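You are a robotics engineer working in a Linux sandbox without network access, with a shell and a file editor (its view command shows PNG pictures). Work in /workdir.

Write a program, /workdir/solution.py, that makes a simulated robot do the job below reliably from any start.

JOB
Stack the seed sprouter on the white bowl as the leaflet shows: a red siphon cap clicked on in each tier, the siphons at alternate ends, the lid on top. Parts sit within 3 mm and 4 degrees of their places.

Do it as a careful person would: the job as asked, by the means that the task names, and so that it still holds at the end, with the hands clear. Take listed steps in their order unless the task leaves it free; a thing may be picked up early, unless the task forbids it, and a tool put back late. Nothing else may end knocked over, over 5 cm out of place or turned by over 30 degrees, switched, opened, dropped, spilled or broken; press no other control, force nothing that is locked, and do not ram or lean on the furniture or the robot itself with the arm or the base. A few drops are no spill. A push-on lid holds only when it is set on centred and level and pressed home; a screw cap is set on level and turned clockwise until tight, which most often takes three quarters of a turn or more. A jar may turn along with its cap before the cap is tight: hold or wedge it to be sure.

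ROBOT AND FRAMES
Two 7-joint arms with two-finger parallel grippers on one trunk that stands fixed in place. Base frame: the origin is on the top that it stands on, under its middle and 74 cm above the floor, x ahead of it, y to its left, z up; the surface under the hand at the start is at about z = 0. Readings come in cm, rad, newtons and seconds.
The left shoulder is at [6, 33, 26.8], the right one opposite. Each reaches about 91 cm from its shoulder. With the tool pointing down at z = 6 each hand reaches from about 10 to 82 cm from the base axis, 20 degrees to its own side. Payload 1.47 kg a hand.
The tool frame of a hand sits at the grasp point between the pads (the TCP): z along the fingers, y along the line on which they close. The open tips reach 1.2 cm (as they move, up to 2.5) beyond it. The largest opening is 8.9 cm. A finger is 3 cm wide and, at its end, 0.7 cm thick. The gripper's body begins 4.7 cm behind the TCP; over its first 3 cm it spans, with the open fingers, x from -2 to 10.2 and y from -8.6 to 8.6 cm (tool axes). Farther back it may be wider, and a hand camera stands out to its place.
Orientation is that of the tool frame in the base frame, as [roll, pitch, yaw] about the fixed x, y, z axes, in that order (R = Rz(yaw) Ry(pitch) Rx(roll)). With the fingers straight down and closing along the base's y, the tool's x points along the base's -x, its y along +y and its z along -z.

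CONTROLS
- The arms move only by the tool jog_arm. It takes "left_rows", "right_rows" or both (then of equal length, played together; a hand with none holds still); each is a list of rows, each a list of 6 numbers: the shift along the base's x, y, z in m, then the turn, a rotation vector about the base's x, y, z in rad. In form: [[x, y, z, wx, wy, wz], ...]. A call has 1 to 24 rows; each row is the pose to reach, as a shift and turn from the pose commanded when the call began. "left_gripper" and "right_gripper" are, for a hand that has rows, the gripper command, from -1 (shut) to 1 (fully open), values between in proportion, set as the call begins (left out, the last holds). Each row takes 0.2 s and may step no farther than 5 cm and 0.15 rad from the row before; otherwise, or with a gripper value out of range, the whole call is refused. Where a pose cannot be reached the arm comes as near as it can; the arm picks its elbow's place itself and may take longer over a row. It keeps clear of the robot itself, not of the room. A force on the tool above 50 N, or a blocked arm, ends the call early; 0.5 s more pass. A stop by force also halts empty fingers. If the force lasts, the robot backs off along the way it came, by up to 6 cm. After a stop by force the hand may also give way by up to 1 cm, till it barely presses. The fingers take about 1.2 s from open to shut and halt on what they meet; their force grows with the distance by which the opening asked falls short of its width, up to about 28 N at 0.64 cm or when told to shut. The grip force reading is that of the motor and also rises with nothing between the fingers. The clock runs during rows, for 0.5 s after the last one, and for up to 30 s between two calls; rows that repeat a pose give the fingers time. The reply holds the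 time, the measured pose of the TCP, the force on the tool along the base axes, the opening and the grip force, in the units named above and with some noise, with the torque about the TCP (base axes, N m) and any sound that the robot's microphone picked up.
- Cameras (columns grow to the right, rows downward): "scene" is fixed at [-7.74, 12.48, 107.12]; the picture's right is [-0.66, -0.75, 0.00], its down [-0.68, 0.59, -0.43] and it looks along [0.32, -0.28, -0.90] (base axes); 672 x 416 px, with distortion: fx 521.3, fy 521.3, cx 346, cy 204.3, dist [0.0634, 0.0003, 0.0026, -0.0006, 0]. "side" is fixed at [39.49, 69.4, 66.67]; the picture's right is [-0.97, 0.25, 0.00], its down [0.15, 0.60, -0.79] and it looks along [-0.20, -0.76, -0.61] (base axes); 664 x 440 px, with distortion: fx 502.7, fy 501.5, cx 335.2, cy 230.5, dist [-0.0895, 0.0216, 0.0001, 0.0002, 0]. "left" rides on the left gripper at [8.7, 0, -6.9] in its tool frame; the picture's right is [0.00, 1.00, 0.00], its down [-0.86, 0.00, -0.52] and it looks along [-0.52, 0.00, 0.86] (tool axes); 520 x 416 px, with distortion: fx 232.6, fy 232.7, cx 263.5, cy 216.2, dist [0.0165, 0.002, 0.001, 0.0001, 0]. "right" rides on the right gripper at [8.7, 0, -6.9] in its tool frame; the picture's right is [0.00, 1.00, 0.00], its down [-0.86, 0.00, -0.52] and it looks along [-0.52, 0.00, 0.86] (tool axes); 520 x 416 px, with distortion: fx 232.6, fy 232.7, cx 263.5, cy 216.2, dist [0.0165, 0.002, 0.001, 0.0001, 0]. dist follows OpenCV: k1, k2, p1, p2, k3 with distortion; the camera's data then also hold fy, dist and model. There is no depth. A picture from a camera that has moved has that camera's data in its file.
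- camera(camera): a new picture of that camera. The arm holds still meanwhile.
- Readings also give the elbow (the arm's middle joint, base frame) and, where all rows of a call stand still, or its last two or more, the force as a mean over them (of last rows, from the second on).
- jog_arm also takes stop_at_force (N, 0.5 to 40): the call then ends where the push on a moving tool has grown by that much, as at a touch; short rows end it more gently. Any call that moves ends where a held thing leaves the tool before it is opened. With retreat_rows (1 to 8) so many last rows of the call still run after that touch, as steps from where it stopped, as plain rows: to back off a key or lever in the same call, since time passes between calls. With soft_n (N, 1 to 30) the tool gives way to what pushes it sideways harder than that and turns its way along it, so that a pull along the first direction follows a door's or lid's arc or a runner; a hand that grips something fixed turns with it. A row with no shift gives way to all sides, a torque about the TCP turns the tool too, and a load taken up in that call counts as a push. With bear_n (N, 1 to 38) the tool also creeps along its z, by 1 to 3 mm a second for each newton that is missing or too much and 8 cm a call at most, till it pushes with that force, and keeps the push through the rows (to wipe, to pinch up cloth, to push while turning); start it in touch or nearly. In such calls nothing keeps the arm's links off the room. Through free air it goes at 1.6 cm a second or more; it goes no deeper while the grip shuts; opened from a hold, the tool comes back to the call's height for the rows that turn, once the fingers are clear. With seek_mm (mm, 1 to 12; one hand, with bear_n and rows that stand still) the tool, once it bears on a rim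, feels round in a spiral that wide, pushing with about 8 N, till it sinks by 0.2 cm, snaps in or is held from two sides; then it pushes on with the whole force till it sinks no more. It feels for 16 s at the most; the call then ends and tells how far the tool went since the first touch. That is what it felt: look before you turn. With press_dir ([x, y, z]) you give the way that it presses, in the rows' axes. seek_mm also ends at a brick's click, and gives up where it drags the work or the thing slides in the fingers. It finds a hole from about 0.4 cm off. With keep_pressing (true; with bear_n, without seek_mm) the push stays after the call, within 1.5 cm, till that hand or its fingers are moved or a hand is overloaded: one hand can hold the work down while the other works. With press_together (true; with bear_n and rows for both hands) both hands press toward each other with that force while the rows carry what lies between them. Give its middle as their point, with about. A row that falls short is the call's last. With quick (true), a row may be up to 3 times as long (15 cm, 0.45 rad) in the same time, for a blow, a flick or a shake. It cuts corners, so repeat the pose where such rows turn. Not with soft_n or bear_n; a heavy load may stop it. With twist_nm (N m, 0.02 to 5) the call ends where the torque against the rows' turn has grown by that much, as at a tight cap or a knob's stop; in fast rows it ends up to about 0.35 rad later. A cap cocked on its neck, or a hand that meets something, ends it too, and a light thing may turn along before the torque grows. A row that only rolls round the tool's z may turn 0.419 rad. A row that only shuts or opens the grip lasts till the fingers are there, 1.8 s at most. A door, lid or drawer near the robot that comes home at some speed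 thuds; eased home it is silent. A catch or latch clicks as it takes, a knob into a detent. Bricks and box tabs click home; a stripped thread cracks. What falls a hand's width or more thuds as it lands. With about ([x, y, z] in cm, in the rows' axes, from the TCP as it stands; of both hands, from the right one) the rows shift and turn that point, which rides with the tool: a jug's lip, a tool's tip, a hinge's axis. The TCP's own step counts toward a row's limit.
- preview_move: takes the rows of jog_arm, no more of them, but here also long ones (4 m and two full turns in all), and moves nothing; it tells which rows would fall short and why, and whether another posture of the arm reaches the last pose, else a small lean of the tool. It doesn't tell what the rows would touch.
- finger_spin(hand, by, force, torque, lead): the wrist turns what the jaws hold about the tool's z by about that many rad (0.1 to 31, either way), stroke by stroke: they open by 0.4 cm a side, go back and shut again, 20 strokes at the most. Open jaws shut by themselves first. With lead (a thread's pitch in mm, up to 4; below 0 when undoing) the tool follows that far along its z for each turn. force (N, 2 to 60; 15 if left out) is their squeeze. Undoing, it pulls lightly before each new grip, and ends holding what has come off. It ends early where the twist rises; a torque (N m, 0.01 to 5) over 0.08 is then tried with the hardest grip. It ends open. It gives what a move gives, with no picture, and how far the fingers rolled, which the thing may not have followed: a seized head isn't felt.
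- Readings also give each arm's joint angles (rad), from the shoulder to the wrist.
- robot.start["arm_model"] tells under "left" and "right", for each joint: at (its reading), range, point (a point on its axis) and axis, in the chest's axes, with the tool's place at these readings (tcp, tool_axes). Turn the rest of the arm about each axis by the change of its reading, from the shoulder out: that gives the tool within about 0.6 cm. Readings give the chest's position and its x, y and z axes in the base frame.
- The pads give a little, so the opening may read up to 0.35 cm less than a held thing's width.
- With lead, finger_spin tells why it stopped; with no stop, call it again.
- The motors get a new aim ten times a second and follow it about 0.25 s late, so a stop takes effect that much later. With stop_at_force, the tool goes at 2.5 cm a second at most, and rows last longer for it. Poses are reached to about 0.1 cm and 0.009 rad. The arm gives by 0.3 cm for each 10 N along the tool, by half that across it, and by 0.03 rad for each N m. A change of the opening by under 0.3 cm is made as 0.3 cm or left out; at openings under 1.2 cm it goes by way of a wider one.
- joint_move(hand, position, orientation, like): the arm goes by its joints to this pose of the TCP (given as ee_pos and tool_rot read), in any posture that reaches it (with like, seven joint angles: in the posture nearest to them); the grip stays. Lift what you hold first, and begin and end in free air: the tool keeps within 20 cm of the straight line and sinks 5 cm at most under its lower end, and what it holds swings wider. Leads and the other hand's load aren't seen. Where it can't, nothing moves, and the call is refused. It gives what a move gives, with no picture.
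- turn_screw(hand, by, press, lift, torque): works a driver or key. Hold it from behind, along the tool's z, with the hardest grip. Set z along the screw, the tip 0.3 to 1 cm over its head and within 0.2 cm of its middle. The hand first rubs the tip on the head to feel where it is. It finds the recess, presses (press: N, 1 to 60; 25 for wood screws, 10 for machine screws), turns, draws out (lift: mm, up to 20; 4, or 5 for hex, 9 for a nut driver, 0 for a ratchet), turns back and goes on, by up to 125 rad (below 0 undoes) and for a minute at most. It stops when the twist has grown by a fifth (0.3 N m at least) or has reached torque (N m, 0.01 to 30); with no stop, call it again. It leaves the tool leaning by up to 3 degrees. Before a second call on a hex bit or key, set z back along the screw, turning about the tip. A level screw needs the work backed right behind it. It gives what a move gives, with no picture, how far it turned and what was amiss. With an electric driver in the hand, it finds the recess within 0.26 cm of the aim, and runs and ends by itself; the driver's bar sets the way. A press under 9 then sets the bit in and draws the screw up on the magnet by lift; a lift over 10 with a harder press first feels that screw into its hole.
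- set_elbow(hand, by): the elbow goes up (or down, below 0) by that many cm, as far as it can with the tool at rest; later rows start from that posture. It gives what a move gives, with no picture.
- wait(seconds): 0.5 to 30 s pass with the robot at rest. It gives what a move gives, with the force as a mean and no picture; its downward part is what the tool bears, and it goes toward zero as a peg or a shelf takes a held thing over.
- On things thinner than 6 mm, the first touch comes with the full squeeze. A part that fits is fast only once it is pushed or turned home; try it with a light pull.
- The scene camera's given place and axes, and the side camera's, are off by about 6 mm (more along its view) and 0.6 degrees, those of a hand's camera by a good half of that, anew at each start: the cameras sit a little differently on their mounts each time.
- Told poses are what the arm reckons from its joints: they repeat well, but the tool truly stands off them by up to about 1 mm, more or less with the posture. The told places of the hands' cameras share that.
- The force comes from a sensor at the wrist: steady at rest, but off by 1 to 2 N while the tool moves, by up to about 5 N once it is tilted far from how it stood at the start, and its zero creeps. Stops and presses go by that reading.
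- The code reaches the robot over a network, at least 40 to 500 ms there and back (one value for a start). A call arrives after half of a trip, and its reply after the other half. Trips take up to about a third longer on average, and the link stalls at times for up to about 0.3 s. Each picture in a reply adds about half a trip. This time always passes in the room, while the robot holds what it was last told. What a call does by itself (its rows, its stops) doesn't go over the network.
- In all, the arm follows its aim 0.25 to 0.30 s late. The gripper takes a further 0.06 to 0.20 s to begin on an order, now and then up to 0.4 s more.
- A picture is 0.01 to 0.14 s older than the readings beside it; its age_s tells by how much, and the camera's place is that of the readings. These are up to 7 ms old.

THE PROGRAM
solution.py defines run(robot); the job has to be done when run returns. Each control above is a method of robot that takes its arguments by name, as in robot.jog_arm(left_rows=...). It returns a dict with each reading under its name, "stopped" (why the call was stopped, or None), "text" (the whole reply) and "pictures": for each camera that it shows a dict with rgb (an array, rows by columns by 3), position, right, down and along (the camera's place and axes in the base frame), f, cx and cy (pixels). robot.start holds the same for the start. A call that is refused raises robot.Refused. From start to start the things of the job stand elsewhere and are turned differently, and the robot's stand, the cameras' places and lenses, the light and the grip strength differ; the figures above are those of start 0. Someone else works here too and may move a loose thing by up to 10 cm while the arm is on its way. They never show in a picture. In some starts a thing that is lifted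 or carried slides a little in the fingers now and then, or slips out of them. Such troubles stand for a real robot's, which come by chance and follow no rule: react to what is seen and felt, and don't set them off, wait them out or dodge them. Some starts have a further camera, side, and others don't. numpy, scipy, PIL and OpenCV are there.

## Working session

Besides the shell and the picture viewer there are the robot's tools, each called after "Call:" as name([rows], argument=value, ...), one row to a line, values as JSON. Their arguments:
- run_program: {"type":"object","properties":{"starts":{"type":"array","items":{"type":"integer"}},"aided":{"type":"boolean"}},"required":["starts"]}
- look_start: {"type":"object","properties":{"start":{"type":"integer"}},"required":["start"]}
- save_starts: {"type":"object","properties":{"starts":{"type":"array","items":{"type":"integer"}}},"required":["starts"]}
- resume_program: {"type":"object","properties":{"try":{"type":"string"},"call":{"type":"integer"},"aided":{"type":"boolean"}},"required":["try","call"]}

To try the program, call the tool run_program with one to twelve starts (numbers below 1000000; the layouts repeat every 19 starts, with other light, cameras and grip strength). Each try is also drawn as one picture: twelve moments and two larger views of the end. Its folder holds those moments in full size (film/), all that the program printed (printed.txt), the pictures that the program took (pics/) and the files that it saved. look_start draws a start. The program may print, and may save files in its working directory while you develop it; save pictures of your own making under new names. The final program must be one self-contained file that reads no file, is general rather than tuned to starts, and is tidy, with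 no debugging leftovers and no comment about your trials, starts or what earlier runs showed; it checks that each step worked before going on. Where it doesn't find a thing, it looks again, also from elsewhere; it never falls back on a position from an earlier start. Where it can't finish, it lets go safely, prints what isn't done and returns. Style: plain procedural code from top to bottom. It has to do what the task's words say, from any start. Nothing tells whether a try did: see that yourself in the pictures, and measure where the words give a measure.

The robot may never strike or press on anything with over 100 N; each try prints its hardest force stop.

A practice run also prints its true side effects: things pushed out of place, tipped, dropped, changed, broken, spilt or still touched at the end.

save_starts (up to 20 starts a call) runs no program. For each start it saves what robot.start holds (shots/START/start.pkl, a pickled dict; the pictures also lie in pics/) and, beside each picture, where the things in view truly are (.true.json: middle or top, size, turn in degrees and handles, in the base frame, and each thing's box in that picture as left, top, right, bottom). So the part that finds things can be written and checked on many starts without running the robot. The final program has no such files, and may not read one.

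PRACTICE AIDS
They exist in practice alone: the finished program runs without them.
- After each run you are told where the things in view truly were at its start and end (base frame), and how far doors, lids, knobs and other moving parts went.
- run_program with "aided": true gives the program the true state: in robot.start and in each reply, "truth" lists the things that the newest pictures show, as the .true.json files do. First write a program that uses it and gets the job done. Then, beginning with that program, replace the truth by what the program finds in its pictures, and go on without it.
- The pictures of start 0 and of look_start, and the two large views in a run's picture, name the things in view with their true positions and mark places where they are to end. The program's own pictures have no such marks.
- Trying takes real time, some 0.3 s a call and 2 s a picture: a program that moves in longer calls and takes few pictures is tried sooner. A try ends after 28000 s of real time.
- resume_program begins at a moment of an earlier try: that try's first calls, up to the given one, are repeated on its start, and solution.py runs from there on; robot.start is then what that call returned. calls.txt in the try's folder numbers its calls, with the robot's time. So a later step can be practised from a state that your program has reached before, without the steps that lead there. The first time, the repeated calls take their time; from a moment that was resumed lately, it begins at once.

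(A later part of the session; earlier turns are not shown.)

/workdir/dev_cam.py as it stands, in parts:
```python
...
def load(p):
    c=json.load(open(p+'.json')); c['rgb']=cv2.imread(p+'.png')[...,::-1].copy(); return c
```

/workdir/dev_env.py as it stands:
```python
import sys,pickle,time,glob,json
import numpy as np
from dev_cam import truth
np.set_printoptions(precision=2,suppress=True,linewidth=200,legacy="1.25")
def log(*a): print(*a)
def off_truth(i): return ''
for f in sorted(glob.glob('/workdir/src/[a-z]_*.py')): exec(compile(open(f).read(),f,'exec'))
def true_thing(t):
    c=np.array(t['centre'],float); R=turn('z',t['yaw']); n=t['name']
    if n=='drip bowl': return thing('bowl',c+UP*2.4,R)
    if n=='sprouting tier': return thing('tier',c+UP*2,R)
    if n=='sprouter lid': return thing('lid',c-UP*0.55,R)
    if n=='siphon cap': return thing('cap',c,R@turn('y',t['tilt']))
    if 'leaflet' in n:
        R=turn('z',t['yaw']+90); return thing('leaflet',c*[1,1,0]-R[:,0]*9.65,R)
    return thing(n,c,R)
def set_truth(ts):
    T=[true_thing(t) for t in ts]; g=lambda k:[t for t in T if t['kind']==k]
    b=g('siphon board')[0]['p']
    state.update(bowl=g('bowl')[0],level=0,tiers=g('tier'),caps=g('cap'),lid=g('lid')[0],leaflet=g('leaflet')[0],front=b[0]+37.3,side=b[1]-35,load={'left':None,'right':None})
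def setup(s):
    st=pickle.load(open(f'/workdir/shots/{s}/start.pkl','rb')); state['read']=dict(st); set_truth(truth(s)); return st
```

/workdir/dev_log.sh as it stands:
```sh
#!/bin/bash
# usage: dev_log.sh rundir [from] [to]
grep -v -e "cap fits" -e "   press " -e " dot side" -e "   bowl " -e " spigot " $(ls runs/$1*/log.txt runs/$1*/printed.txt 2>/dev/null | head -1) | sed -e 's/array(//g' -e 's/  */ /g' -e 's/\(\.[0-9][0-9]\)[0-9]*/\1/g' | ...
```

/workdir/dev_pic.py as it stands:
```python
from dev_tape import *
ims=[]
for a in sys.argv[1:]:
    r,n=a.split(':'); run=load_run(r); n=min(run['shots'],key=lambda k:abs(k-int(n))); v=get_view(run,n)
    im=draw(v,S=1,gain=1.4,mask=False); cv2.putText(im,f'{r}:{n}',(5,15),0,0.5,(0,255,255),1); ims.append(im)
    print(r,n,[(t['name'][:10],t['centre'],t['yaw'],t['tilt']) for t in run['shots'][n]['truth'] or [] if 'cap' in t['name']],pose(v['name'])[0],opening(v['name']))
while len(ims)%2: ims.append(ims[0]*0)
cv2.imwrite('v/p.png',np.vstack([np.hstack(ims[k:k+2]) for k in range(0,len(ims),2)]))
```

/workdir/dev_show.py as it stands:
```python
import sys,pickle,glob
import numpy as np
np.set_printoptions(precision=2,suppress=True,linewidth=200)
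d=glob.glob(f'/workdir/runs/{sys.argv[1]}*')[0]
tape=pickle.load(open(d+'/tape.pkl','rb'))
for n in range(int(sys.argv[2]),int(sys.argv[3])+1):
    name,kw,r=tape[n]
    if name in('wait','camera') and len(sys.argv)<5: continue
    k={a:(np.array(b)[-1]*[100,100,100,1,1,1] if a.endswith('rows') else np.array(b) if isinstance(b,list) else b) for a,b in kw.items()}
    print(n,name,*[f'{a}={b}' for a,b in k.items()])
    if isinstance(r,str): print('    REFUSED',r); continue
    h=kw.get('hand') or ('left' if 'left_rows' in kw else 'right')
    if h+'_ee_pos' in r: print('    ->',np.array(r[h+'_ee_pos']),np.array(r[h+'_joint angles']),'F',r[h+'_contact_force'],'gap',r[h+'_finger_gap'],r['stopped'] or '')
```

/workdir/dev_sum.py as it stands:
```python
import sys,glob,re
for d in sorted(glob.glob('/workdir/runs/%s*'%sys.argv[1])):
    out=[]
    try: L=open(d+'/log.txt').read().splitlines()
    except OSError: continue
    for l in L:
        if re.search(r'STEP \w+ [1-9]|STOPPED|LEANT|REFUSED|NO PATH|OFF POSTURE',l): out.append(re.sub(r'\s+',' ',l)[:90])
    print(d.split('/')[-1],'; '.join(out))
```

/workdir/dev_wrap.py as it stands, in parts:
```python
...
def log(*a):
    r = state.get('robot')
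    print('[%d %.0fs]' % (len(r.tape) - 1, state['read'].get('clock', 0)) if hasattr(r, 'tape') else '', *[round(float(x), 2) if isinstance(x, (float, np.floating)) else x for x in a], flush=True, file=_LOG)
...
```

Call:
run_program(starts=[132,136,137,138,139,140,141,142,143,144,145,146])

```text
start 132: the program ran to its end; ended at 1225 s after 914 calls; force stops 0; side effects: none; picture: runs/028_start132/film.png
truly, at the start (base frame, cm): drip bowl middle [24.8, 7.6, 2.4], turned 94.0 degrees; sprouting tier middle [27.0, 24.6, 2.9], turned -11.0 degrees; sprouting tier middle [29.5, 37.5, 2.9], turned -11.0 degrees; sprouting tier middle [29.9, -12.8, 2.9], turned 0.0 degrees; sprouter lid middle [29.9, -26.0, 2.4], turned 0.0 degrees; siphon cap middle [17.9, -10.3, 1.8], turned -173.0 degrees; siphon cap middle [17.7, -19.4, 2.0], turned -90.0 degrees; siphon cap middle [11.4, -21.1, 0.9], turned -89.0 degrees; sprouter leaflet middle [52.6, 9.9, 13.3], turned -90.0 degrees; siphon board middle [26.9, -19.4, 0.5], turned -90.0 degrees; tray board middle [28.3, 31.0, 0.5], turned -101.0 degrees
truly, at the end (base frame, cm): drip bowl middle [24.8, 7.6, 2.4], turned 94.0 degrees; sprouting tier middle [24.8, 7.5, 9.6], turned -86.0 degrees; sprouting tier middle [24.8, 7.5, 13.0], turned 94.0 degrees; sprouting tier middle [24.9, 7.6, 6.2], turned 94.0 degrees; sprouter lid middle [29.9, -26.0, 2.4], turned 0.0 degrees; siphon cap middle [24.5, 12.4, 6.1], turned 151.0 degrees; siphon cap middle [25.2, 2.7, 9.5], turned -83.0 degrees; siphon cap middle [8.0, -26.1, 0.8], turned -98.0 degrees; tray board middle [28.3, 31.0, 0.5], turned -101.0 degrees; siphon board middle [26.9, -19.4, 0.5], turned -90.0 degrees; sprouter leaflet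 middle [52.6, 9.9, 13.3], turned -90.0 degrees
Not done: the cap of tier 3, the lid.
cpu 51.1

start 136: the program ran to its end; ended at 701 s after 465 calls; force stops 0; side effects: none; picture: runs/028_start136/film.png
truly, at the start (base frame, cm): drip bowl middle [38.8, -7.0, 2.4], turned -170.0 degrees; sprouting tier middle [34.8, 10.2, 2.9], turned -8.0 degrees; sprouting tier middle [37.0, 30.9, 2.9], turned -105.0 degrees; sprouting tier middle [39.9, -22.8, 2.9], turned 0.0 degrees; sprouter lid middle [43.2, -41.3, 2.4], turned -57.0 degrees; siphon cap middle [29.0, -20.5, 1.8], turned 62.0 degrees; siphon cap middle [27.7, -29.4, 2.0], turned -90.0 degrees; siphon cap middle [20.5, -35.3, 0.9], turned 68.0 degrees; sprouter leaflet middle [62.8, -2.1, 13.3], turned -90.0 degrees; siphon board middle [36.9, -29.4, 0.5], turned -90.0 degrees; tray board middle [37.8, 19.9, 0.5], turned -93.0 degrees
truly, at the end (base frame, cm): drip bowl middle [38.8, -7.0, 2.4], turned -170.0 degrees; sprouting tier middle [38.9, -7.0, 9.6], turned 10.0 degrees; sprouting tier middle [38.8, -7.1, 13.0], turned -170.0 degrees; sprouting tier middle [38.8, -7.0, 6.2], turned -170.0 degrees; sprouter lid middle [38.8, -7.1, 15.9], turned 9.0 degrees; siphon cap middle [34.1, -7.8, 6.1], turned -149.0 degrees; siphon cap middle [43.6, -6.2, 9.5], turned -105.0 degrees; siphon cap middle [34.1, -7.9, 12.9], turned -156.0 degrees; siphon board middle [36.9, -29.4, 0.5], turned -90.0 degrees; tray board middle [37.8, 19.9, 0.5], turned -93.0 degrees
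The sprouter is stacked.
cpu 15.5

start 137: the program ran to its end; ended at 837 s after 526 calls; force stops 0; side effects: none; picture: runs/028_start137/film.png
truly, at the start (base frame, cm): drip bowl middle [33.4, 5.1, 2.4], turned 113.0 degrees; sprouting tier middle [37.0, 22.6, 2.9], turned -2.0 degrees; sprouting tier middle [41.7, 40.7, 2.9], turned 73.0 degrees; sprouting tier middle [39.9, -12.8, 2.9], turned 0.0 degrees; sprouter lid middle [42.6, -28.3, 2.4], turned -82.0 degrees; siphon cap middle [27.6, -9.3, 1.8], turned -87.0 degrees; siphon cap middle [29.4, -17.9, 1.8], turned -26.0 degrees; siphon cap middle [23.1, -21.6, 1.1], turned -171.0 degrees; siphon board middle [36.9, -19.4, 0.5], turned -90.0 degrees; tray board middle [37.3, 29.2, 0.5], turned -92.0 degrees; sprouter leaflet middle [62.5, 13.1, 13.3], turned -92.0 degrees
truly, at the end (base frame, cm): drip bowl middle [33.4, 5.1, 2.4], turned 113.0 degrees; sprouting tier middle [33.5, 5.1, 9.6], turned -68.0 degrees; sprouting tier middle [33.4, 5.1, 13.0], turned 112.0 degrees; sprouting tier middle [33.4, 5.1, 6.2], turned 113.0 degrees; sprouter lid middle [33.4, 5.2, 15.9], turned -68.0 degrees; siphon cap middle [31.6, 9.5, 6.1], turned 112.0 degrees; siphon cap middle [35.3, 0.6, 9.5], turned 123.0 degrees; siphon cap middle [31.6, 9.6, 12.9], turned 107.0 degrees; tray board middle [37.3, 29.2, 0.5], turned -92.0 degrees; siphon board middle [36.9, -19.4, 0.5], turned -90.0 degrees; sprouter leaflet middle [62.5, 13.1, 13.3], turned -92.0 degrees
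The sprouter is stacked.
cpu 19.1

start 138: the program ran to its end; ended at 914 s after 561 calls; force stops 0; side effects: none; picture: runs/028_start138/film.png
truly, at the start (base frame, cm): drip bowl middle [36.8, 4.9, 2.4], turned -73.0 degrees; sprouting tier middle [33.8, 25.0, 2.9], turned 169.0 degrees; sprouting tier middle [44.7, 39.6, 2.9], turned 170.0 degrees; sprouting tier middle [39.9, -12.8, 2.9], turned 0.0 degrees; sprouter lid middle [42.4, -30.6, 2.4], turned 69.0 degrees; siphon cap middle [27.7, -13.4, 2.0], turned -90.0 degrees; siphon cap middle [30.8, -20.3, 1.8], turned 79.0 degrees; siphon cap middle [22.1, -29.7, 0.8], turned 57.0 degrees; sprouter leaflet middle [63.2, 1.0, 13.3], turned -91.0 degrees; siphon board middle [36.9, -19.4, 0.5], turned -90.0 degrees; tray board middle [39.0, 30.6, 0.5], turned -100.0 degrees
truly, at the end (base frame, cm): drip bowl middle [36.8, 4.9, 2.4], turned -73.0 degrees; sprouting tier middle [36.7, 4.9, 9.6], turned 107.0 degrees; sprouting tier middle [36.8, 4.8, 13.0], turned -72.0 degrees; sprouting tier middle [36.8, 4.9, 6.2], turned -72.0 degrees; sprouter lid middle [36.7, 4.9, 15.9], turned 108.0 degrees; siphon cap middle [38.2, 0.3, 6.1], turned -129.0 degrees; siphon cap middle [35.3, 9.5, 9.5], turned -103.0 degrees; siphon cap middle [38.2, 0.3, 12.9], turned 134.0 degrees; tray board middle [39.0, 30.6, 0.5], turned -100.0 degrees; siphon board middle [36.9, -19.4, 0.5], turned -90.0 degrees
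The sprouter is stacked.
cpu 18.8

start 139: the program ran to its end; ended at 652 s after 471 calls; force stops 0; side effects: none; picture: runs/028_start139/film.png
truly, at the start (base frame, cm): drip bowl middle [33.2, -3.4, 2.4], turned -72.0 degrees; sprouting tier middle [32.0, 18.6, 2.9], turned 10.0 degrees; sprouting tier middle [33.2, 30.3, 2.9], turned 10.0 degrees; sprouting tier middle [39.0, -22.3, 2.9], turned 6.0 degrees; sprouter lid middle [38.7, -42.0, 2.3], turned -16.0 degrees; siphon cap middle [28.9, -23.3, 1.8], turned 41.0 degrees; siphon cap middle [28.0, -29.0, 1.8], turned 22.0 degrees; siphon cap middle [19.5, -39.4, 0.9], turned -34.0 degrees; sprouter leaflet middle [62.2, -0.7, 13.3], turned -93.0 degrees; siphon board middle [36.6, -29.2, 0.5], turned -84.0 degrees; tray board middle [34.4, 23.8, 0.5], turned -80.0 degrees
truly, at the end (base frame, cm): drip bowl middle [33.3, -3.4, 2.4], turned -72.0 degrees; sprouting tier middle [33.3, -3.5, 9.6], turned 107.0 degrees; sprouting tier middle [33.3, -3.5, 13.0], turned -73.0 degrees; sprouting tier middle [33.3, -3.4, 6.2], turned -73.0 degrees; sprouter lid middle [33.3, -3.5, 15.9], turned 107.0 degrees; siphon cap middle [34.7, -8.0, 6.1], turned -75.0 degrees; siphon cap middle [31.9, 1.1, 9.5], turned -74.0 degrees; siphon cap middle [34.7, -8.1, 12.9], turned -85.0 degrees; siphon board middle [36.6, -29.2, 0.5], turned -84.0 degrees; tray board middle [34.4, 23.8, 0.5], turned -80.0 degrees
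The sprouter is stacked.
cpu 14.3

start 140: the program ran to its end; ended at 809 s after 534 calls; force stops 0; side effects: none; picture: runs/028_start140/film.png
truly, at the start (base frame, cm): drip bowl middle [34.5, -4.8, 2.4], turned -89.0 degrees; sprouting tier middle [38.2, 12.5, 2.9], turned 25.0 degrees; sprouting tier middle [32.4, 31.3, 2.9], turned 33.0 degrees; sprouting tier middle [39.9, -22.3, 2.9], turned 2.0 degrees; sprouter lid middle [40.7, -44.1, 2.1], turned -36.0 degrees; siphon cap middle [29.0, -17.4, 1.7], turned 67.0 degrees; siphon cap middle [27.9, -29.3, 2.0], turned -88.0 degrees; siphon cap middle [21.7, -36.1, 0.9], turned 56.0 degrees; siphon board middle [37.1, -29.0, 0.5], turned -88.0 degrees; sprouter leaflet middle [62.7, 0.7, 13.3], turned -90.0 degrees; tray board middle [34.9, 20.0, 0.5], turned -86.0 degrees
truly, at the end (base frame, cm): drip bowl middle [34.5, -4.8, 2.4], turned -88.0 degrees; sprouting tier middle [34.5, -4.8, 6.2], turned -88.0 degrees; sprouting tier middle [34.5, -4.8, 13.0], turned -88.0 degrees; sprouting tier middle [34.5, -4.8, 9.6], turned 92.0 degrees; sprouter lid middle [34.4, -4.8, 15.9], turned 92.0 degrees; siphon cap middle [34.7, -9.6, 6.1], turned 169.0 degrees; siphon cap middle [34.4, 0.0, 9.5], turned -174.0 degrees; siphon cap middle [34.6, -9.6, 12.9], turned -95.0 degrees; siphon board middle [37.1, -29.0, 0.5], turned -88.0 degrees; tray board middle [34.9, 20.0, 0.5], turned -86.0 degrees
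The sprouter is stacked.
cpu 19.7

start 141: the simulator could not run this start; take another

start 142: the program ran to its end; ended at 1144 s after 845 calls; force stops 0; side effects: none; picture: runs/028_start142/film.png
truly, at the start (base frame, cm): drip bowl middle [33.0, -4.8, 2.4], turned -54.0 degrees; sprouting tier middle [36.6, 12.5, 2.9], turned -2.0 degrees; sprouting tier middle [45.4, 27.3, 2.9], turned 72.0 degrees; sprouting tier middle [39.9, -22.8, 2.9], turned 0.0 degrees; sprouter lid middle [37.8, -40.4, 2.4], turned -156.0 degrees; siphon cap middle [29.7, -20.1, 1.8], turned -38.0 degrees; siphon cap middle [30.0, -28.4, 1.8], turned 63.0 degrees; siphon cap middle [19.0, -36.2, 0.9], turned -165.0 degrees; sprouter leaflet middle [61.3, -8.2, 13.3], turned -88.0 degrees; tray board middle [36.8, 19.1, 0.5], turned -92.0 degrees; siphon board middle [36.9, -29.4, 0.5], turned -90.0 degrees
truly, at the end (base frame, cm): drip bowl middle [33.0, -4.8, 2.4], turned -54.0 degrees; sprouting tier middle [33.1, -4.9, 9.6], turned 126.0 degrees; sprouting tier middle [45.4, 27.3, 2.9], turned 72.0 degrees; sprouting tier middle [33.0, -4.9, 6.2], turned -54.0 degrees; sprouter lid middle [37.8, -40.4, 2.4], turned -156.0 degrees; siphon cap middle [35.9, -8.8, 6.1], turned 42.0 degrees; siphon cap middle [30.3, -1.0, 9.5], turned 63.0 degrees; siphon cap middle [36.5, 12.4, 2.0], turned -168.0 degrees; siphon board middle [36.9, -29.4, 0.5], turned -90.0 degrees; tray board middle [36.8, 19.1, 0.5], turned -92.0 degrees
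Not done: the cap of tier 2, tier 3, the cap of tier 3, the lid.
cpu 33.7

start 143: the program ran to its end; ended at 784 s after 599 calls; force stops 0; side effects: none; picture: runs/028_start143/film.png
truly, at the start (base frame, cm): drip bowl middle [23.8, 5.0, 2.4], turned 103.0 degrees; sprouting tier middle [28.6, 21.7, 2.9], turned 4.0 degrees; sprouting tier middle [27.6, 34.8, 2.9], turned 4.0 degrees; sprouting tier middle [29.9, -12.6, 2.9], turned -2.0 degrees; sprouter lid middle [32.1, -32.5, 2.3], turned 163.0 degrees; siphon cap middle [17.7, -12.8, 2.0], turned -92.0 degrees; siphon cap middle [18.1, -20.7, 1.8], turned -111.0 degrees; siphon cap middle [10.3, -23.3, 0.9], turned -70.0 degrees; sprouter leaflet middle [51.4, 7.0, 13.3], turned -87.0 degrees; siphon board middle [26.7, -19.1, 0.5], turned -92.0 degrees; tray board middle [28.1, 28.2, 0.5], turned -86.0 degrees
truly, at the end (base frame, cm): drip bowl middle [23.8, 5.0, 2.4], turned 103.0 degrees; sprouting tier middle [23.8, 5.0, 9.6], turned -77.0 degrees; sprouting tier middle [23.8, 5.0, 13.0], turned 102.0 degrees; sprouting tier middle [23.8, 5.0, 6.2], turned 103.0 degrees; sprouter lid middle [23.9, 5.0, 15.9], turned -78.0 degrees; siphon cap middle [22.7, 9.6, 6.1], turned -13.0 degrees; siphon cap middle [24.8, 0.3, 9.5], turned -127.0 degrees; siphon cap middle [22.8, 9.7, 12.9], turned 25.0 degrees; tray board middle [28.1, 28.2, 0.5], turned -86.0 degrees; siphon board middle [26.7, -19.1, 0.5], turned -92.0 degrees; sprouter leaflet middle [51.4, 7.0, 13.3], turned -87.0 degrees
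The sprouter is stacked.
cpu 17.7

start 144: the program ran to its end; ended at 888 s after 681 calls; force stops 0; side effects: none; picture: runs/028_start144/film.png
truly, at the start (base frame, cm): drip bowl middle [25.6, 9.7, 2.4], turned -99.0 degrees; sprouting tier middle [27.2, 27.0, 2.9], turned -5.0 degrees; sprouting tier middle [27.7, 44.7, 2.9], turned -77.0 degrees; sprouting tier middle [31.1, -7.7, 2.9], turned -1.0 degrees; sprouter lid middle [32.0, -24.8, 2.4], turned 12.0 degrees; siphon cap middle [21.0, -6.4, 1.8], turned 60.0 degrees; siphon cap middle [18.8, -14.1, 2.0], turned -91.0 degrees; siphon cap middle [10.9, -21.4, 0.9], turned -134.0 degrees; sprouter leaflet middle [49.7, 21.4, 13.3], turned -90.0 degrees; siphon board middle [28.0, -14.3, 0.5], turned -91.0 degrees; tray board middle [27.8, 33.5, 0.5], turned -95.0 degrees
truly, at the end (base frame, cm): drip bowl middle [25.6, 9.7, 2.4], turned -98.0 degrees; sprouting tier middle [25.6, 9.7, 9.6], turned 82.0 degrees; sprouting tier middle [25.5, 9.7, 13.0], turned -98.0 degrees; sprouting tier middle [25.5, 9.7, 6.2], turned -98.0 degrees; sprouter lid middle [25.5, 9.7, 15.9], turned 82.0 degrees; siphon cap middle [24.8, 5.0, 6.1], turned -105.0 degrees; siphon cap middle [26.3, 14.5, 9.5], turned 2.0 degrees; siphon cap middle [24.8, 4.9, 12.9], turned -40.0 degrees; sprouter leaflet middle [49.7, 21.4, 13.3], turned -90.0 degrees; tray board middle [27.8, 33.5, 0.5], turned -95.0 degrees; siphon board middle [28.0, -14.3, 0.5], turned -91.0 degrees
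The sprouter is stacked.
cpu 22.1

start 145: the program ran to its end; ended at 619 s after 437 calls; force stops 0; side effects: none; picture: runs/028_start145/film.png
truly, at the start (base frame, cm): drip bowl middle [32.6, 0.1, 2.4], turned 150.0 degrees; sprouting tier middle [35.0, 16.1, 2.9], turned -4.0 degrees; sprouting tier middle [39.1, 31.6, 2.9], turned -92.0 degrees; sprouting tier middle [35.2, -16.0, 2.9], turned 172.0 degrees; sprouter lid middle [34.9, -31.0, 2.4], turned 0.0 degrees; siphon cap middle [22.7, -18.4, 2.0], turned -90.0 degrees; siphon cap middle [22.7, -24.4, 2.0], turned -90.0 degrees; siphon cap middle [18.9, -27.5, 1.2], turned -170.0 degrees; siphon board middle [31.9, -24.4, 0.5], turned -90.0 degrees; sprouter leaflet middle [56.4, 0.1, 13.3], turned -90.0 degrees; tray board middle [35.4, 22.7, 0.5], turned -94.0 degrees
truly, at the end (base frame, cm): drip bowl middle [32.6, 0.2, 2.4], turned 150.0 degrees; sprouting tier middle [32.7, 0.1, 9.6], turned -30.0 degrees; sprouting tier middle [32.6, 0.1, 13.0], turned 150.0 degrees; sprouting tier middle [32.6, 0.1, 6.2], turned 150.0 degrees; sprouter lid middle [32.6, 0.2, 15.9], turned -30.0 degrees; siphon cap middle [28.5, 2.5, 6.1], turned -123.0 degrees; siphon cap middle [36.8, -2.3, 9.5], turned -82.0 degrees; siphon cap middle [28.5, 2.5, 12.9], turned 84.0 degrees; siphon board middle [31.9, -24.4, 0.5], turned -90.0 degrees; tray board middle [35.4, 22.7, 0.5], turned -94.0 degrees
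The sprouter is stacked.
cpu 12.9

start 146: the program ran to its end; ended at 632 s after 479 calls; force stops 0; side effects: none; picture: runs/028_start146/film.png
truly, at the start (base frame, cm): drip bowl middle [35.5, 3.7, 2.4], turned 23.0 degrees; sprouting tier middle [39.8, 21.6, 2.9], turned 11.0 degrees; sprouting tier middle [36.2, 37.7, 2.9], turned 125.0 degrees; sprouting tier middle [41.8, -13.5, 2.9], turned -170.0 degrees; sprouter lid middle [42.1, -28.8, 2.4], turned -86.0 degrees; siphon cap middle [27.7, -13.4, 2.0], turned -90.0 degrees; siphon cap middle [30.7, -21.8, 1.8], turned -136.0 degrees; siphon cap middle [20.8, -25.8, 0.9], turned 70.0 degrees; sprouter leaflet middle [62.4, 0.5, 13.3], turned -87.0 degrees; tray board middle [38.5, 28.1, 0.5], turned -79.0 degrees; siphon board middle [36.9, -19.4, 0.5], turned -90.0 degrees
truly, at the end (base frame, cm): drip bowl middle [35.5, 3.7, 2.4], turned 23.0 degrees; sprouting tier middle [35.6, 3.7, 9.6], turned -157.0 degrees; sprouting tier middle [35.6, 3.8, 13.0], turned 23.0 degrees; sprouting tier middle [35.6, 3.7, 6.2], turned 23.0 degrees; sprouter lid middle [35.6, 3.7, 15.9], turned 23.0 degrees; siphon cap middle [40.0, 5.6, 6.1], turned -29.0 degrees; siphon cap middle [31.2, 1.8, 9.5], turned -112.0 degrees; siphon cap middle [40.0, 5.7, 12.9], turned -106.0 degrees; tray board middle [38.5, 28.1, 0.5], turned -79.0 degrees; siphon board middle [36.9, -19.4, 0.5], turned -90.0 degrees
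The sprouter is stacked.
cpu 16.4
```

```bash
cd /workdir; python dev_sum.py 028 | cut -c1-420; W=190 ./dev_log.sh 028_start142 230 480 | grep -v -e survey -e " end "
```

```text
028_start132 [220 302s] STOPPED jog_arm stopped in row 5 (right hand): the held thing left the tool; th; [236 324s] STEP stack_tier 1 level 1; [490 692s] STOPPED joint_move stopped (right hand): the held thing left the tool; the comm; [493 697s] OFF POSTURE right [ 0.77 0.01 0.03 2.09 0.56 1.25 -2.06] [ 0.29 0.02 0.51 2.08 ; [502 707s] STEP fit_siphon 1 level 3; [532 743s] STEP fit_siphon 2 level 3; [562 780s] STEP f
028_start136 [460 693s] OFF POSTURE right [ 1.04 0.03 -0.02 2.03 -0.48 1.37 2.23] [ 0.73 0.04 0.29 2.03
028_start137 
028_start138 [387 628s] STEP fit_siphon 1 level 3; [499 818s] STOPPED joint_move stopped (right hand): the held thing left the tool; the comm; [517 845s] STEP close_lid 1 level 3
028_start139 
028_start140 [68 105s] STOPPED joint_move stopped (right hand): the held thing left the tool; the comma; [80 124s] STEP stack_tier 1 level 0; [108 173s] STEP stack_tier 2 level 0
028_start142 [412 591s] STEP fit_siphon 1 level 2; [588 815s] STEP fit_siphon 2 level 2; [601 830s] STEP fit_siphon 3 level 2; [640 883s] STEP fit_siphon 4 level 2; [653 898s] STEP fit_siphon 5 level 2; [666 912s] STEP fit_siphon 6 level 2; [679 928s] STEP fit_siphon 7 level 2; [718 981s] STEP fit_siphon 8 level 2; [731 996s] STEP fit_siphon 9 level 2; [744 1012s] STEP fit_siphon 10 level 2; [782 1060s] STEP fit_siph
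028_start143 [443 576s] REFUSED left [-0.28 0.44 1.18 1.92 0.31 0.96 -1.73] [-0.73 -0.63 1.35 2.28 0.33; [588 772s] OFF POSTURE right [ 1.5 0.01 -0.02 2.07 -0.5 1.35 2.19] [ 1.15 0. 0.33 2.07 -0.
028_start144 [464 605s] STOPPED joint_move stopped (right hand): the held thing left the tool; the comm; [484 629s] STEP fit_siphon 1 level 3; [627 826s] OFF POSTURE right [-0.02 0.03 0.04 2.43 0.29 1.18 -2.78] [ 0.39 0.04 -0.38 2.43
028_start145 [299 425s] STEP fit_siphon 1 level 3
028_start146 
[235 341s] HEARD ['heard: snap'] snap
[241 351s] stack [33.06 -4.74 8.18] -53.96 shift [0.1 0.07 0.01] found 0.94 0.02 tilt 0.05 
[241 351s] cap in tier [ 4.82 0. -1.8 ] 2.72
[241 351s] STEP stack_tier 0 level 1
[246 360s] tier [36.55 12.46 4.88] -2.2 tilt 0.15 shift [-0.25 -0.24 -0.02] found 0.99 0.03 
[246 360s] grip ('left', 0.68, [2. , 4.86, 0.45]), [ 0.67, -0.01, -0. , 2.42, -0. , 0.73, -2.51]))
[250 366s] tier [36.57 12.51 4.86] -2.12 tilt 0.28 shift [ 0.02 0.05 -0.02] found 0.96 0.03 
[255 375s] lowered [-0.02 0.01 -0.04] [-0.4 0.2 0.2] False
[256 376s] shut 0.27 [-0.7 0.2 0.3] [1.98 4.86 0.41]
[262 385s] stack [33.01 -4.76 8.18] -53.74 shift [-0.05 -0.01 0. ] found 1.0 0.04 tilt 0.08 
[265 389s] in hand [1.95 4.88 0.45] shift [-0.03 0.02 0.03] turn [-0.06 0.16 0.08] found 0.92 0.09 
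[270 395s] lowered [0.01 0.01 0.37] [-0.3 0.2 0.7] True
[270 395s] nest -0.03 [0.02, 0.0, -0.01]
[273 398s] pull [-0.05 -0.07] [ 0.05 -0.08 0.06] [-0.8 0. -0.5]
[279 405s] on stack tier [-0.05 0.03 -0.03] yaw 0.18 tilt 0.3 found 1.0 0.03 
[279 405s] STEP fit_siphon 0 level 2
[285 411s] cap [ 30.14 -28.53 1.74] [-0.41 -0.91 0. ] found 0.86 0.05 
[288 415s] cap [ 30.15 -28.54 1.78] [-0.42 -0.91 0. ] found 0.9 0.04 
[288 415s] cap plan ('right', 3.59, 60, [-0.1 , 0. , 2.65]), [ 0.87, -0. , -0.5 ]), [ 0.56, -0.17, -0.08, 2.64, -0.36, 1.13, -0.42]))
[295 427s] cap from hover [ 0.01 0.07 -0.05] found 0.9 
[300 436s] lowered [-0.03 -0.03 -0.02] [-0.1 -0.8 0.5] False
[301 437s] shut 1.67 [ 0.1 -1. 0.6] [-0.09 0. 2.62]
[309 452s] lowered [-0.06 -0.01 0.74] [-1.2 1.6 -1.1] True
[309 452s] set down 0.14 1.67
[322 468s] cap [ 39.87 -22.77 1.92] [0. 0. 1.] found 0.85 0.05 
[322 468s] cap plan ('right', 0.62, None, [0. , 0. , 2.3]), [ 0., 0., -1.]), [ 0.29, -0.16, -0. , 2.64, -0. , 0.67, 0.03]))
[326 472s] cap from hover [-0.01 0.01 -0.02] found 0.94 
[328 478s] lowered [0. 0.02 0.07] [-0.1 -0.1 -0.3] False
[329 480s] shut 1.67 [ 0. -0.1 -0.1] [-0.03 0. 2.37]
[334 486s] stack [32.98 -4.8 11.5 ] 126.3 shift [-0.04 0.01 -0.05] found 1.0 0.02 tilt 0.07 
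[340 492s] cap in hand [-0.04 -0.01 -0.02] found 1.0 
[346 502s] lowered [0.04 0.03 0.53] [-0.2 -0.1 0.5] True
[346 502s] cap touch [0.04 0.03 0.13] [-0.2 -0.1 0.5]
[352 508s] stack [32.96 -4.76 11.55] 126.2 shift [-0.01 0.04 0.05] found 1.0 0.02 tilt 0.18 
[352 508s] cap in tier [ 4.84 -0.02 -1.8 ] 2.62
[358 518s] lowered [ 0.02 -0.02 0.69] [ 0. -0.3 0.4] True
[366 525s] HEARD ['heard: snap'] snap
[372 536s] stack [33. -4.68 11.55] 125.87 shift [ 0.03 0.07 -0.01] found 0.94 0.02 tilt 0.04 
[374 537s] stack [33. -4.68 11.55] 125.86 shift [0. 0. 0.] found 0.94 0.02 tilt 0.04 
[412 591s] STEP fit_siphon 1 level 2
[420 606s] cap [ 19.06 -36.16 0.75] [0.97 0.25 0. ] found 0.93 0.06 
[420 606s] cap plan ('left', 9.83, -15, [ 0.2, -0. , 2.1]), [-0.97, 0. , 0.26]), [1.27, 1.02, 0.07, 0.88, 0.22, 1.24, 1.49]))
[424 612s] cap from hover [-0.07 -0.05 -0. ] found 0.94 
[429 621s] lowered [ 0.04 -0.09 0.03] [-0.6 0. -0.4] False
[430 623s] shut 1.67 [-0.8 0. -0.4] [ 0.2 -0. 2.13]
[435 633s] lowered [-0.08 0.01 0.56] [-0.8 0.1 0.2] True
[435 633s] set down -0.04 1.67
[447 646s] cap [ 39.8 -22.57 1.72] [-0.87 -0.49 0. ] found 1.0 0.06 
[447 646s] cap plan ('left', 3.18, 50, [0.15, 0. , 2.7 ]), [ 0.77, -0. , -0.64]), [ 1.25, 0.89, 0.03, 1.2 , -0.73, 1.31, -1.07]))
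[452 656s] cap from hover [ 0.01 0.01 -0.03] found 1.0 
[457 664s] lowered [ 0.02 -0. 0.05] [-0.7 0.2 -0.2] False
[458 666s] shut 1.67 [-0.6 0.3 -0.2] [0.2 0. 2.73]
[466 680s] lowered [ 0.03 -0. 0.75] [-0.8 -0.1 -0.2] True
[466 680s] set down 0.15 1.67
[480 694s] cap [ 39.83 -22.81 1.89] [0. 0. 1.] found 1.0 0.05 
[480 694s] cap plan ('left', 0.75, None, [0. , 0. , 2.3]), [ 0., 0., -1.]), [ 1.03, 0.76, 0. , 1.32, -0. , 1.06, -1.59]))
```

```bash
cd /workdir && W=190 ./dev_log.sh 028_start132 370 620 | grep -v -e survey -e " end "
```

```text
[372 520s] stack [24.81 7.5 11.61] -86.15 shift [-0.03 -0.05 0.05] found 1.0 0.04 tilt 0.02 
[378 526s] in hand [ 2.12 -4.88 0.76] shift [ 0.16 -0.02 0.31] turn [ 0.03 -2.63 -0.09] found 1.0 0.08 
[380 531s] lowered [0.03 0.06 0.32] [0.2 0.2 0.3] True
[380 531s] nest -0.08 [0.09, -0.02, -0.02]
[380 531s] pull [0.04 0.1 ] [ 0.03 0.06 -0.08] [0.2 0.2 0.3]
[388 540s] on stack tier [ 0.02 -0.05 -0.02] yaw 0.02 tilt 0.37 found 0.98 0.04 
[388 540s] STEP fit_siphon 0 level 3
[401 554s] cap [ 11.39 -21.11 0.8 ] [-0.02 1. 0. ] found 0.91 0.09 
[401 554s] cap plan ('right', 4.56, 60, [-0.1 , -0. , 2.65]), [ 0.87, 0. , -0.5 ]), [ 1.37, -0.49, -0.01, 2.9 , -0.12, 1.24, -0.15]))
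[410 567s] cap from hover [ 0.02 0.03 -0.02] found 0.92 
[413 574s] lowered [-0.01 0. 0.01] [ 0.5 -0.1 0.1] False
[414 576s] shut 1.68 [ 0.5 -0.2 0.2] [-0.09 -0. 2.66]
[424 593s] lowered [-0.03 0.04 0.73] [ 0.1 0.3 -0.2] True
[424 593s] set down 0.13 1.68
[438 609s] cap [ 29.94 -12.86 2.12] [0. 0. 1.] found 0.82 0.07 
[438 609s] cap plan ('right', 8.14, 60, [-0.45, -0. , 2.55]), [ 0.5 , -0. , 0.87]), [ 0.84, 0.15, -0.04, 2.27, -0.12, 1.24, -0.18]))
[447 622s] cap from hover [-0.02 0.11 -0.07] found 0.94 
[452 631s] lowered [-0.05 -0. -0.04] [ 0.3 0. -0.2] False
[453 632s] shut 1.68 [ 0.4 0.2 -0.2] [-0.46 0. 2.49]
[459 646s] lowered [0.02 0.05 0.75] [ 0. -0.2 0.3] True
[459 646s] set down 0.15 1.68
[472 662s] cap [ 30.18 -12.52 1.71] [-0.87 0.5 0. ] found 0.93 0.05 
[475 667s] cap [ 30.22 -12.53 1.72] [ 0.86 -0.51 0. ] found 0.91 0.03 
[475 667s] cap plan ('right', 2.86, 60, [-0.1 , 0. , 2.65]), [ 0.87, 0. , -0.5 ]), [ 1.08, -0.26, -0.06, 2.78, -0.8 , 0.8 , -0.96]))
[482 677s] cap from hover [-0.03 0.01 -0.03] found 0.96 
[484 684s] lowered [-0. -0.03 0.05] [ 0.7 -0.2 -0.1] False
[485 685s] shut 1.68 [ 0.6 -0.1 0.1] [-0.06 0. 2.69]
[490 692s] STOPPED joint_move stopped (right hand): the held thing left the tool; the commanded pose is now the measured one
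[490 692s] HEARD ['heard: thud'] thud
[493 697s] OFF POSTURE right [ 0.77 0.01 0.03 2.09 0.56 1.25 -2.06] [ 0.29 0.02 0.51 2.08 0.55 1.25 -2.05]
[496 700s] stack [24.86 7.53 14.96] 93.89 shift [ 0. -0. -0.03] found 0.99 0.02 tilt 0.06 
[502 707s] STEP fit_siphon 1 level 3
[515 723s] cap [ 8.06 -26.07 0.93] [-0.99 0.11 0. ] found 1.0 0.08 
[515 723s] cap plan None
[521 731s] stack [24.83 7.54 14.97] 93.81 shift [-0.03 0.02 0.01] found 0.99 0.02 tilt 0.07 
[532 743s] STEP fit_siphon 2 level 3
[545 758s] cap [ 8.06 -26.07 0.93] [-0.99 0.1 0. ] found 0.97 0.08 
[545 758s] cap plan None
[551 767s] stack [24.86 7.55 14.95] 93.9 shift [ 0.03 0. -0.02] found 0.99 0.02 tilt 0.07 
[562 780s] STEP fit_siphon 3 level 3
[575 795s] cap [ 8.12 -26.03 0.97] [0.91 0.01 0.42] found 1.0 0.08 
[586 810s] cap [ 8.07 -26.05 0.94] [ 0.99 -0.12 0. ] found 0.89 0.06 
[586 810s] cap plan None
[591 818s] stack [24.84 7.55 14.97] 93.83 shift [-0.02 0.01 0.01] found 0.97 0.02 tilt 0.03 
```

```bash
cd /workdir && W=190 ./dev_log.sh 028_start132 388 440 | grep -v -e survey;  python dev_show.py 028_start132 485 491; python dev_pic.py 028_start142:372 028_start142:352 028_start132:515 028_start132:401; cat dev_tape.py | head -50
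```

```text
[388 540s] on stack tier [ 0.02 -0.05 -0.02] yaw 0.02 tilt 0.37 found 0.98 0.04 
[388 540s] STEP fit_siphon 0 level 3
[401 554s] cap [ 11.39 -21.11 0.8 ] [-0.02 1. 0. ] found 0.91 0.09 
[401 554s] cap plan ('right', 4.56, 60, [-0.1 , -0. , 2.65]), [ 0.87, 0. , -0.5 ]), [ 1.37, -0.49, -0.01, 2.9 , -0.12, 1.24, -0.15]))
[410 567s] cap from hover [ 0.02 0.03 -0.02] found 0.92 
[413 574s] lowered [-0.01 0. 0.01] [ 0.5 -0.1 0.1] False
[414 576s] shut 1.68 [ 0.5 -0.2 0.2] [-0.09 -0. 2.66]
[424 593s] lowered [-0.03 0.04 0.73] [ 0.1 0.3 -0.2] True
[424 593s] set down 0.13 1.68
[438 609s] cap [ 29.94 -12.86 2.12] [0. 0. 1.] found 0.82 0.07 
[438 609s] end 1.0 facing 1.0 ratio 0.13
[438 609s] end 1.0 facing 0.83 ratio 0.31
[438 609s] cap plan ('right', 8.14, 60, [-0.45, -0. , 2.55]), [ 0.5 , -0. , 0.87]), [ 0.84, 0.15, -0.04, 2.27, -0.12, 1.24, -0.18]))
485 jog_arm right_rows=[0. 0. 0. 0. 0. 0.] right_gripper=-1.0
    -> [ 28.96 -11.84   3.99] [ 0.98 -0.05 -0.    2.77 -1.    0.64 -0.74] F [0.6, -0.1, 0.1] gap 1.68 
486 jog_arm right_rows=[0. 0. 1. 0. 0. 0.]
    -> [ 28.99 -11.79   4.95] [ 0.98 -0.09  0.    2.78 -0.96  0.66 -0.79] F [0.4, -0.2, -0.2] gap 1.68 
487 jog_arm right_rows=[-0.02 -0.02  4.65  0.    0.    0.  ]
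    -> [ 28.92 -11.81   9.6 ] [ 1.02 -0.27  0.01  2.79 -0.79  0.78 -0.97] F [0.5, -0.3, -0.4] gap 1.68 
488 joint_move hand=right position=[ 15.92 -12.54  13.34] like=[ 0.79 -0.32  0.44  2.61 -0.01  1.29 -1.37] orientation=[-2.71  0.23  2.6 ]
    -> [ 15.93 -12.53  13.33] [ 0.79 -0.31  0.44  2.61 -0.01  1.29 -1.37] F [0.4, -0.3, -0.3] gap 1.68 
489 joint_move hand=right position=[ 16.93 -13.26  13.12] like=[ 0.22 -0.22  0.56  2.56  0.36  1.41 -2.  ] orientation=[-2.6  -0.38  2.45]
    -> [ 16.94 -13.22  13.1 ] [ 0.25 -0.22  0.53  2.56  0.36  1.4  -2.  ] F [0.3, 0.0, -0.3] gap 1.68 
490 joint_move hand=right position=[ 24.26 -12.18  11.33] like=[-0.07  0.13  0.55  2.38  0.41  1.4  -2.33] orientation=[-2.72 -0.77  2.43]
    -> [ 20.98 -12.49  12.3 ] [ 0.18 -0.02  0.43  2.46  0.38  1.4  -2.17] F [1.4, -2.0, -0.4] gap 0.0 stopped (right hand): the held thing left the tool; the commanded pose is now the measured one
491 jog_arm right_rows=[0. 0. 0. 0. 0. 0.] right_gripper=-0.4382022471910113
    -> [ 20.74 -12.27  12.38] [ 0.19 -0.02  0.43  2.45  0.38  1.41 -2.17] F [0.0, 0.1, -0.3] gap 2.49 
028_start142 372 [] [34.88 -8.12 19.16] 8.87
028_start142 352 [] [34.54 -6.93 19.67] 8.87
028_start132 515 [] [  8.34 -18.3    8.98] 8.87
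028_start132 401 [] [ 15.32 -14.71   9.01] 8.84
from dev_env import *
import re,os
def logname(d): return 'log.txt' if os.path.exists(d+'/log.txt') else 'printed.txt'
def load_run(d):
    d=glob.glob(f'/workdir/runs/{d}*')[0]
    tape=pickle.load(open(d+'/tape.pkl','rb'))
    pngs=[f for f in sorted(glob.glob(d+'/pics/*.png'),key=lambda f:int(os.path.basename(f).split('_')[0])) if not os.path.basename(f).startswith('000_')]
    k=0; shots={}; read={}
    for n,(name,kw,r) in enumerate(tape):
        if isinstance(r,str): continue
        if name!='camera': read={**read,**r}
        else:
            shots[n]=dict(file=pngs[k],cam=kw['camera'],shot=r['pictures'][kw['camera']],read=read,truth=r.get('truth')); k+=1
    mounts={'left':np.zeros(6),'right':np.zeros(6)}
    for l in open(d+'/'+logname(d if 'd' in dir() else run['dir'])):
        m=re.search(r'mount (\w+) \[(.*?)\] \[(.*?)\]',l)
        if m: mounts[m[1]]=np.r_[[float(x) for x in m[2].split()],np.radians([float(x) for x in m[3].split()])]
    run=dict(dir=d,tape=tape,shots=shots,mounts=mounts,wood={})
    for h in HANDS:
        get_view(run,min(n for n in shots if shots[n]['cam']==h))
    return run
def get_view(run,n):
    s=run['shots'][n]; state.update(read=dict(s['read']),mount=run['mounts'],wood=run['wood'])
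    rgb=cv2.imread(s['file'])[...,::-1]
    assert int(rgb.astype(np.int64).sum())==s['shot']['rgb'],(n,s['file'])
    v=read_picture(s['cam'],{**s['shot'],'rgb':rgb}); v['rgb']=rgb; v['truth']=[true_thing(t) for t in s['truth'] or []]
    return v
def draw(v,items=(),edges=None,S=2,gain=1.0,mask=True):
    im=cv2.resize(np.clip(v['rgb'][...,::-1]*gain,0,255).astype(np.uint8),None,fx=S,fy=S,interpolation=cv2.INTER_CUBIC)
    P=lambda px:np.round(((px+0.5)*S-0.5)*16).astype(np.int32)
    if mask:
        cs,_=cv2.findContours(cv2.resize(v['free'],None,fx=S,fy=S,interpolation=cv2.INTER_NEAREST).astype(np.uint8),cv2.RETR_LIST,cv2.CHAIN_APPROX_SIMPLE); cv2.drawContours(im,cs,-1,(255,128,0),1)
    for it,col in zip(items,[(0,255,255),(255,0,255),(255,255,0),(0,0,255)]*3):
        c=corners(it['kind']); n=32 if it['kind']=='cap' else 28
        for ring in c.reshape(-1,n,3):
            ring=np.vstack([np.linspace(a,b,6) for a,b in zip(ring,np.roll(ring,-1,0))])
            for q in P(project(v,placed(it,ring)))[::2]: cv2.circle(im,tuple(int(x) for x in q),8,col,-1,cv2.LINE_AA,4)
    if edges is not None:
        for q in P(edges[1]): cv2.circle(im,tuple(int(x) for x in q),24,(0,0,255),-1,cv2.LINE_AA,4)
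    return im
def near(v,kind,p):
    return min([t for t in v['truth'] if t['kind']==kind],key=lambda t:np.linalg.norm(t['p']-p))
def recal(run):
    txt=open(run['dir']+'/'+logname(d if 'd' in dir() else run['dir'])).read()
    for end,hand in [(int(m[1]),m[2]) for m in re.finditer(r'\[(\d+) \d+s\]\s+mount (\w+)',txt)]:
        sight=[]
        for n in [n for n in sorted(run['shots']) if n<=end and run['shots'][n]['cam']==hand][-6:]:
            v=get_view(run,n); b=[t for t in v['truth'] if t['kind']=='bowl'][0]
            sight.append((v,fit([v],b,(2,2,1,.02,.02,.2),rim_only=True)['edges'][0]))
        fit_mount(hand,b,sight)
```

View /workdir/v/p.png

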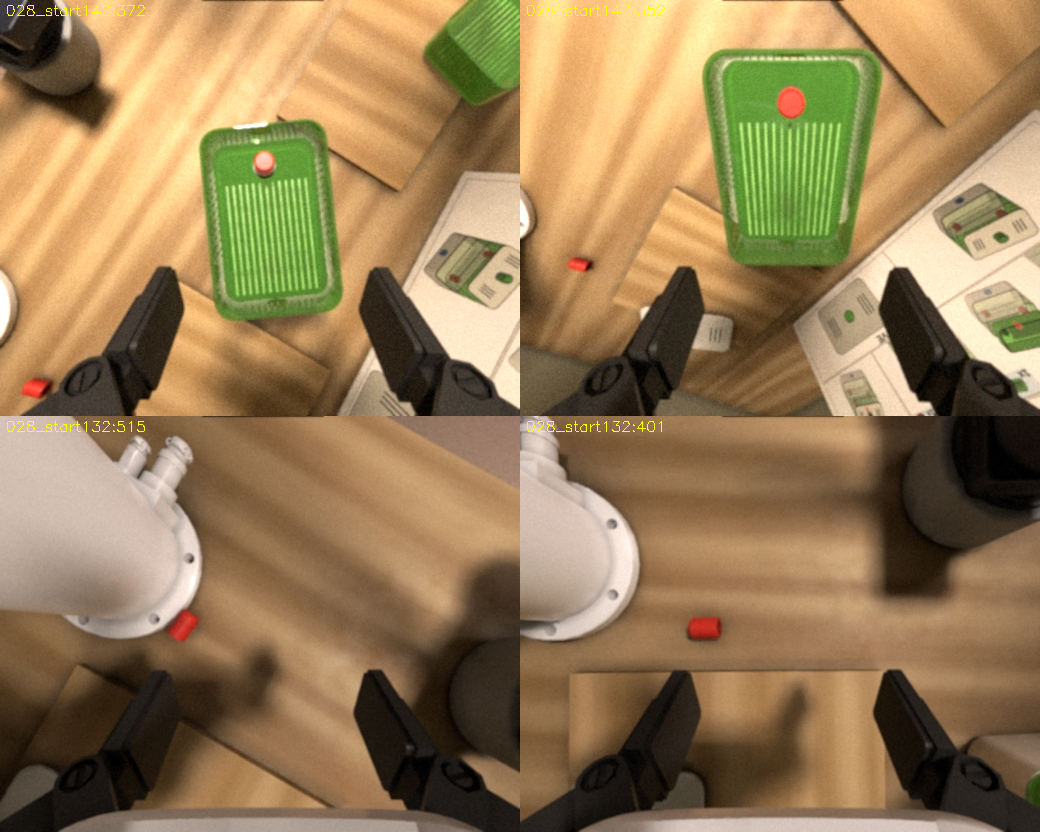

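```bash
cd /workdir && cat > dev_capdrops.py <<'E'
import sys,glob,re,pickle,numpy as np
np.set_printoptions(precision=1,suppress=True,linewidth=200)
tot=dict(starts=0,plans=0,updown=0,lay=0)
for pat in sys.argv[1:]:
  for d in sorted(glob.glob(f'runs/{pat}_*')):
    try: L=open(d+'/log.txt').read().splitlines(); t=pickle.load(open(d+'/tape.pkl','rb'))
    except Exception: continue
    tot['starts']+=1
    num=lambda l:int(l[1:].split()[0])
    plans=[(num(l),l) for l in L if 'cap plan (' in l]; tot['plans']+=len(plans)
    for i,l in enumerate(L):
        m=re.search(r'shut (1\.[3-9]\d*)',l)
        if not m: continue
        n=num(l); pl=[p for k,p in plans if k<=n]
        if not pl: continue
        hand='left' if "'left'" in pl[-1] else 'right'
        for k in range(n+1,min(n+40,len(t))):
            c,kw,r=t[k]
            if isinstance(r,str) or c=='camera': continue
            if hand+'_gripper' in kw:break
            if r[hand+'_finger_gap']<1.0:
                prev=[x for x in t[:k] if x[0]!='camera' and not isinstance(x[2],str)][-1][2]
                nxt=[re.sub(r'\s+',' ',x)[:60] for x in L if num(x)>k and (re.search(r'\]\s+cap \[',x) or 'cap in tier' in x)][:1]
                print(d[5:],k,c,'direct' if ', None,' in pl[-1] else 'regrasp','from',np.array(prev[hand+'_ee_pos']),'at',np.array(r[hand+'_ee_pos']),'->',nxt); break
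    last=None
    for l in L:
        if 'set down' in l: last='down'
        elif 'STEP' in l: last=None
        elif re.search(r'end 1.0 facing 1.0 ratio 0\.[0-6]',l) and last=='down': tot['updown']+=1; print('   upside down after set down',d[5:],num(l)); last=None
print(tot)
E
python dev_capdrops.py 025 026 027 028
```

```text
025_start105 517 jog_arm regrasp from [30.2 30.8  8.9] at [30.2 30.8  7.5] -> ['[541 894s] cap [35.04 27.01 1.72] [ 0.95 -0.3 0. ] found 0.8']
   upside down after set down 026_start116 434
026_start117 137 joint_move regrasp from [ 41.2 -22.3   9.6] at [ 43.  -25.7  11.2] -> ['[157 232s] cap [ 46.12 -20.99 2.11] [0. 0. 1.] found 0.82 0.']
026_start117 450 jog_arm regrasp from [ 21.1 -34.    4.1] at [ 21.  -34.    9.6] -> ['[470 676s] cap [ 20.33 -33.72 0.77] [-0.56 -0.83 0. ] found ']
026_start119 394 joint_move direct from [44.8 39.5  9.8] at [45.1 22.  16.3] -> ['[417 571s] cap [51.26 27.97 0.82] [-0.04 -1. 0. ] found 0.95']
026_start120 231 joint_move regrasp from [ 43.1 -25.6  38.2] at [ 44.7 -26.3  29.2] -> ['[252 394s] cap [ 58.97 -24.1 0.93] [ 0.99 -0.13 0. ] found 0']
026_start123 111 joint_move regrasp from [ 33.3 -23.6  10. ] at [ 40.1 -21.5  12.8] -> ['[131 217s] cap [29.05 -9.94 0.86] [-0.86 -0.51 0. ] found 0.']
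027_start131 145 jog_arm regrasp from [ 36.9 -17.5   9.2] at [ 36.8 -17.5   4.3] -> ['[167 234s] cap [ 39.21 -19.14 1.84] [ 0.79 -0.61 0. ] found ']
027_start131 435 joint_move regrasp from [ 28.8 -15.6  10.8] at [ 28.8 -15.6  10.8] -> ['[456 622s] cap [ 17.08 -13.92 0.88] [-0.9 -0.43 0. ] found 0']
027_start134 407 jog_arm regrasp from [ 28.3 -23.8   5.1] at [ 28.3 -23.8   9.6] -> ['[427 604s] cap [ 29.81 -28.94 1.75] [-0.05 -1. 0. ] found 0.']
   upside down after set down 027_start135 497
028_start132 490 joint_move regrasp from [ 16.9 -13.2  13.1] at [ 21.  -12.5  12.3] -> ['[515 723s] cap [ 8.06 -26.07 0.93] [-0.99 0.11 0. ] found 1.']
   upside down after set down 028_start132 438
   upside down after set down 028_start142 131
028_start144 464 joint_move regrasp from [ 11.2 -21.    9.7] at [ 15.  -17.1  11.4] -> ['[494 643s] cap [10.43 -9.67 0.85] [-0.92 -0.4 0. ] found 0.8']
{'starts': 47, 'plans': 325, 'updown': 4, 'lay': 0}
```

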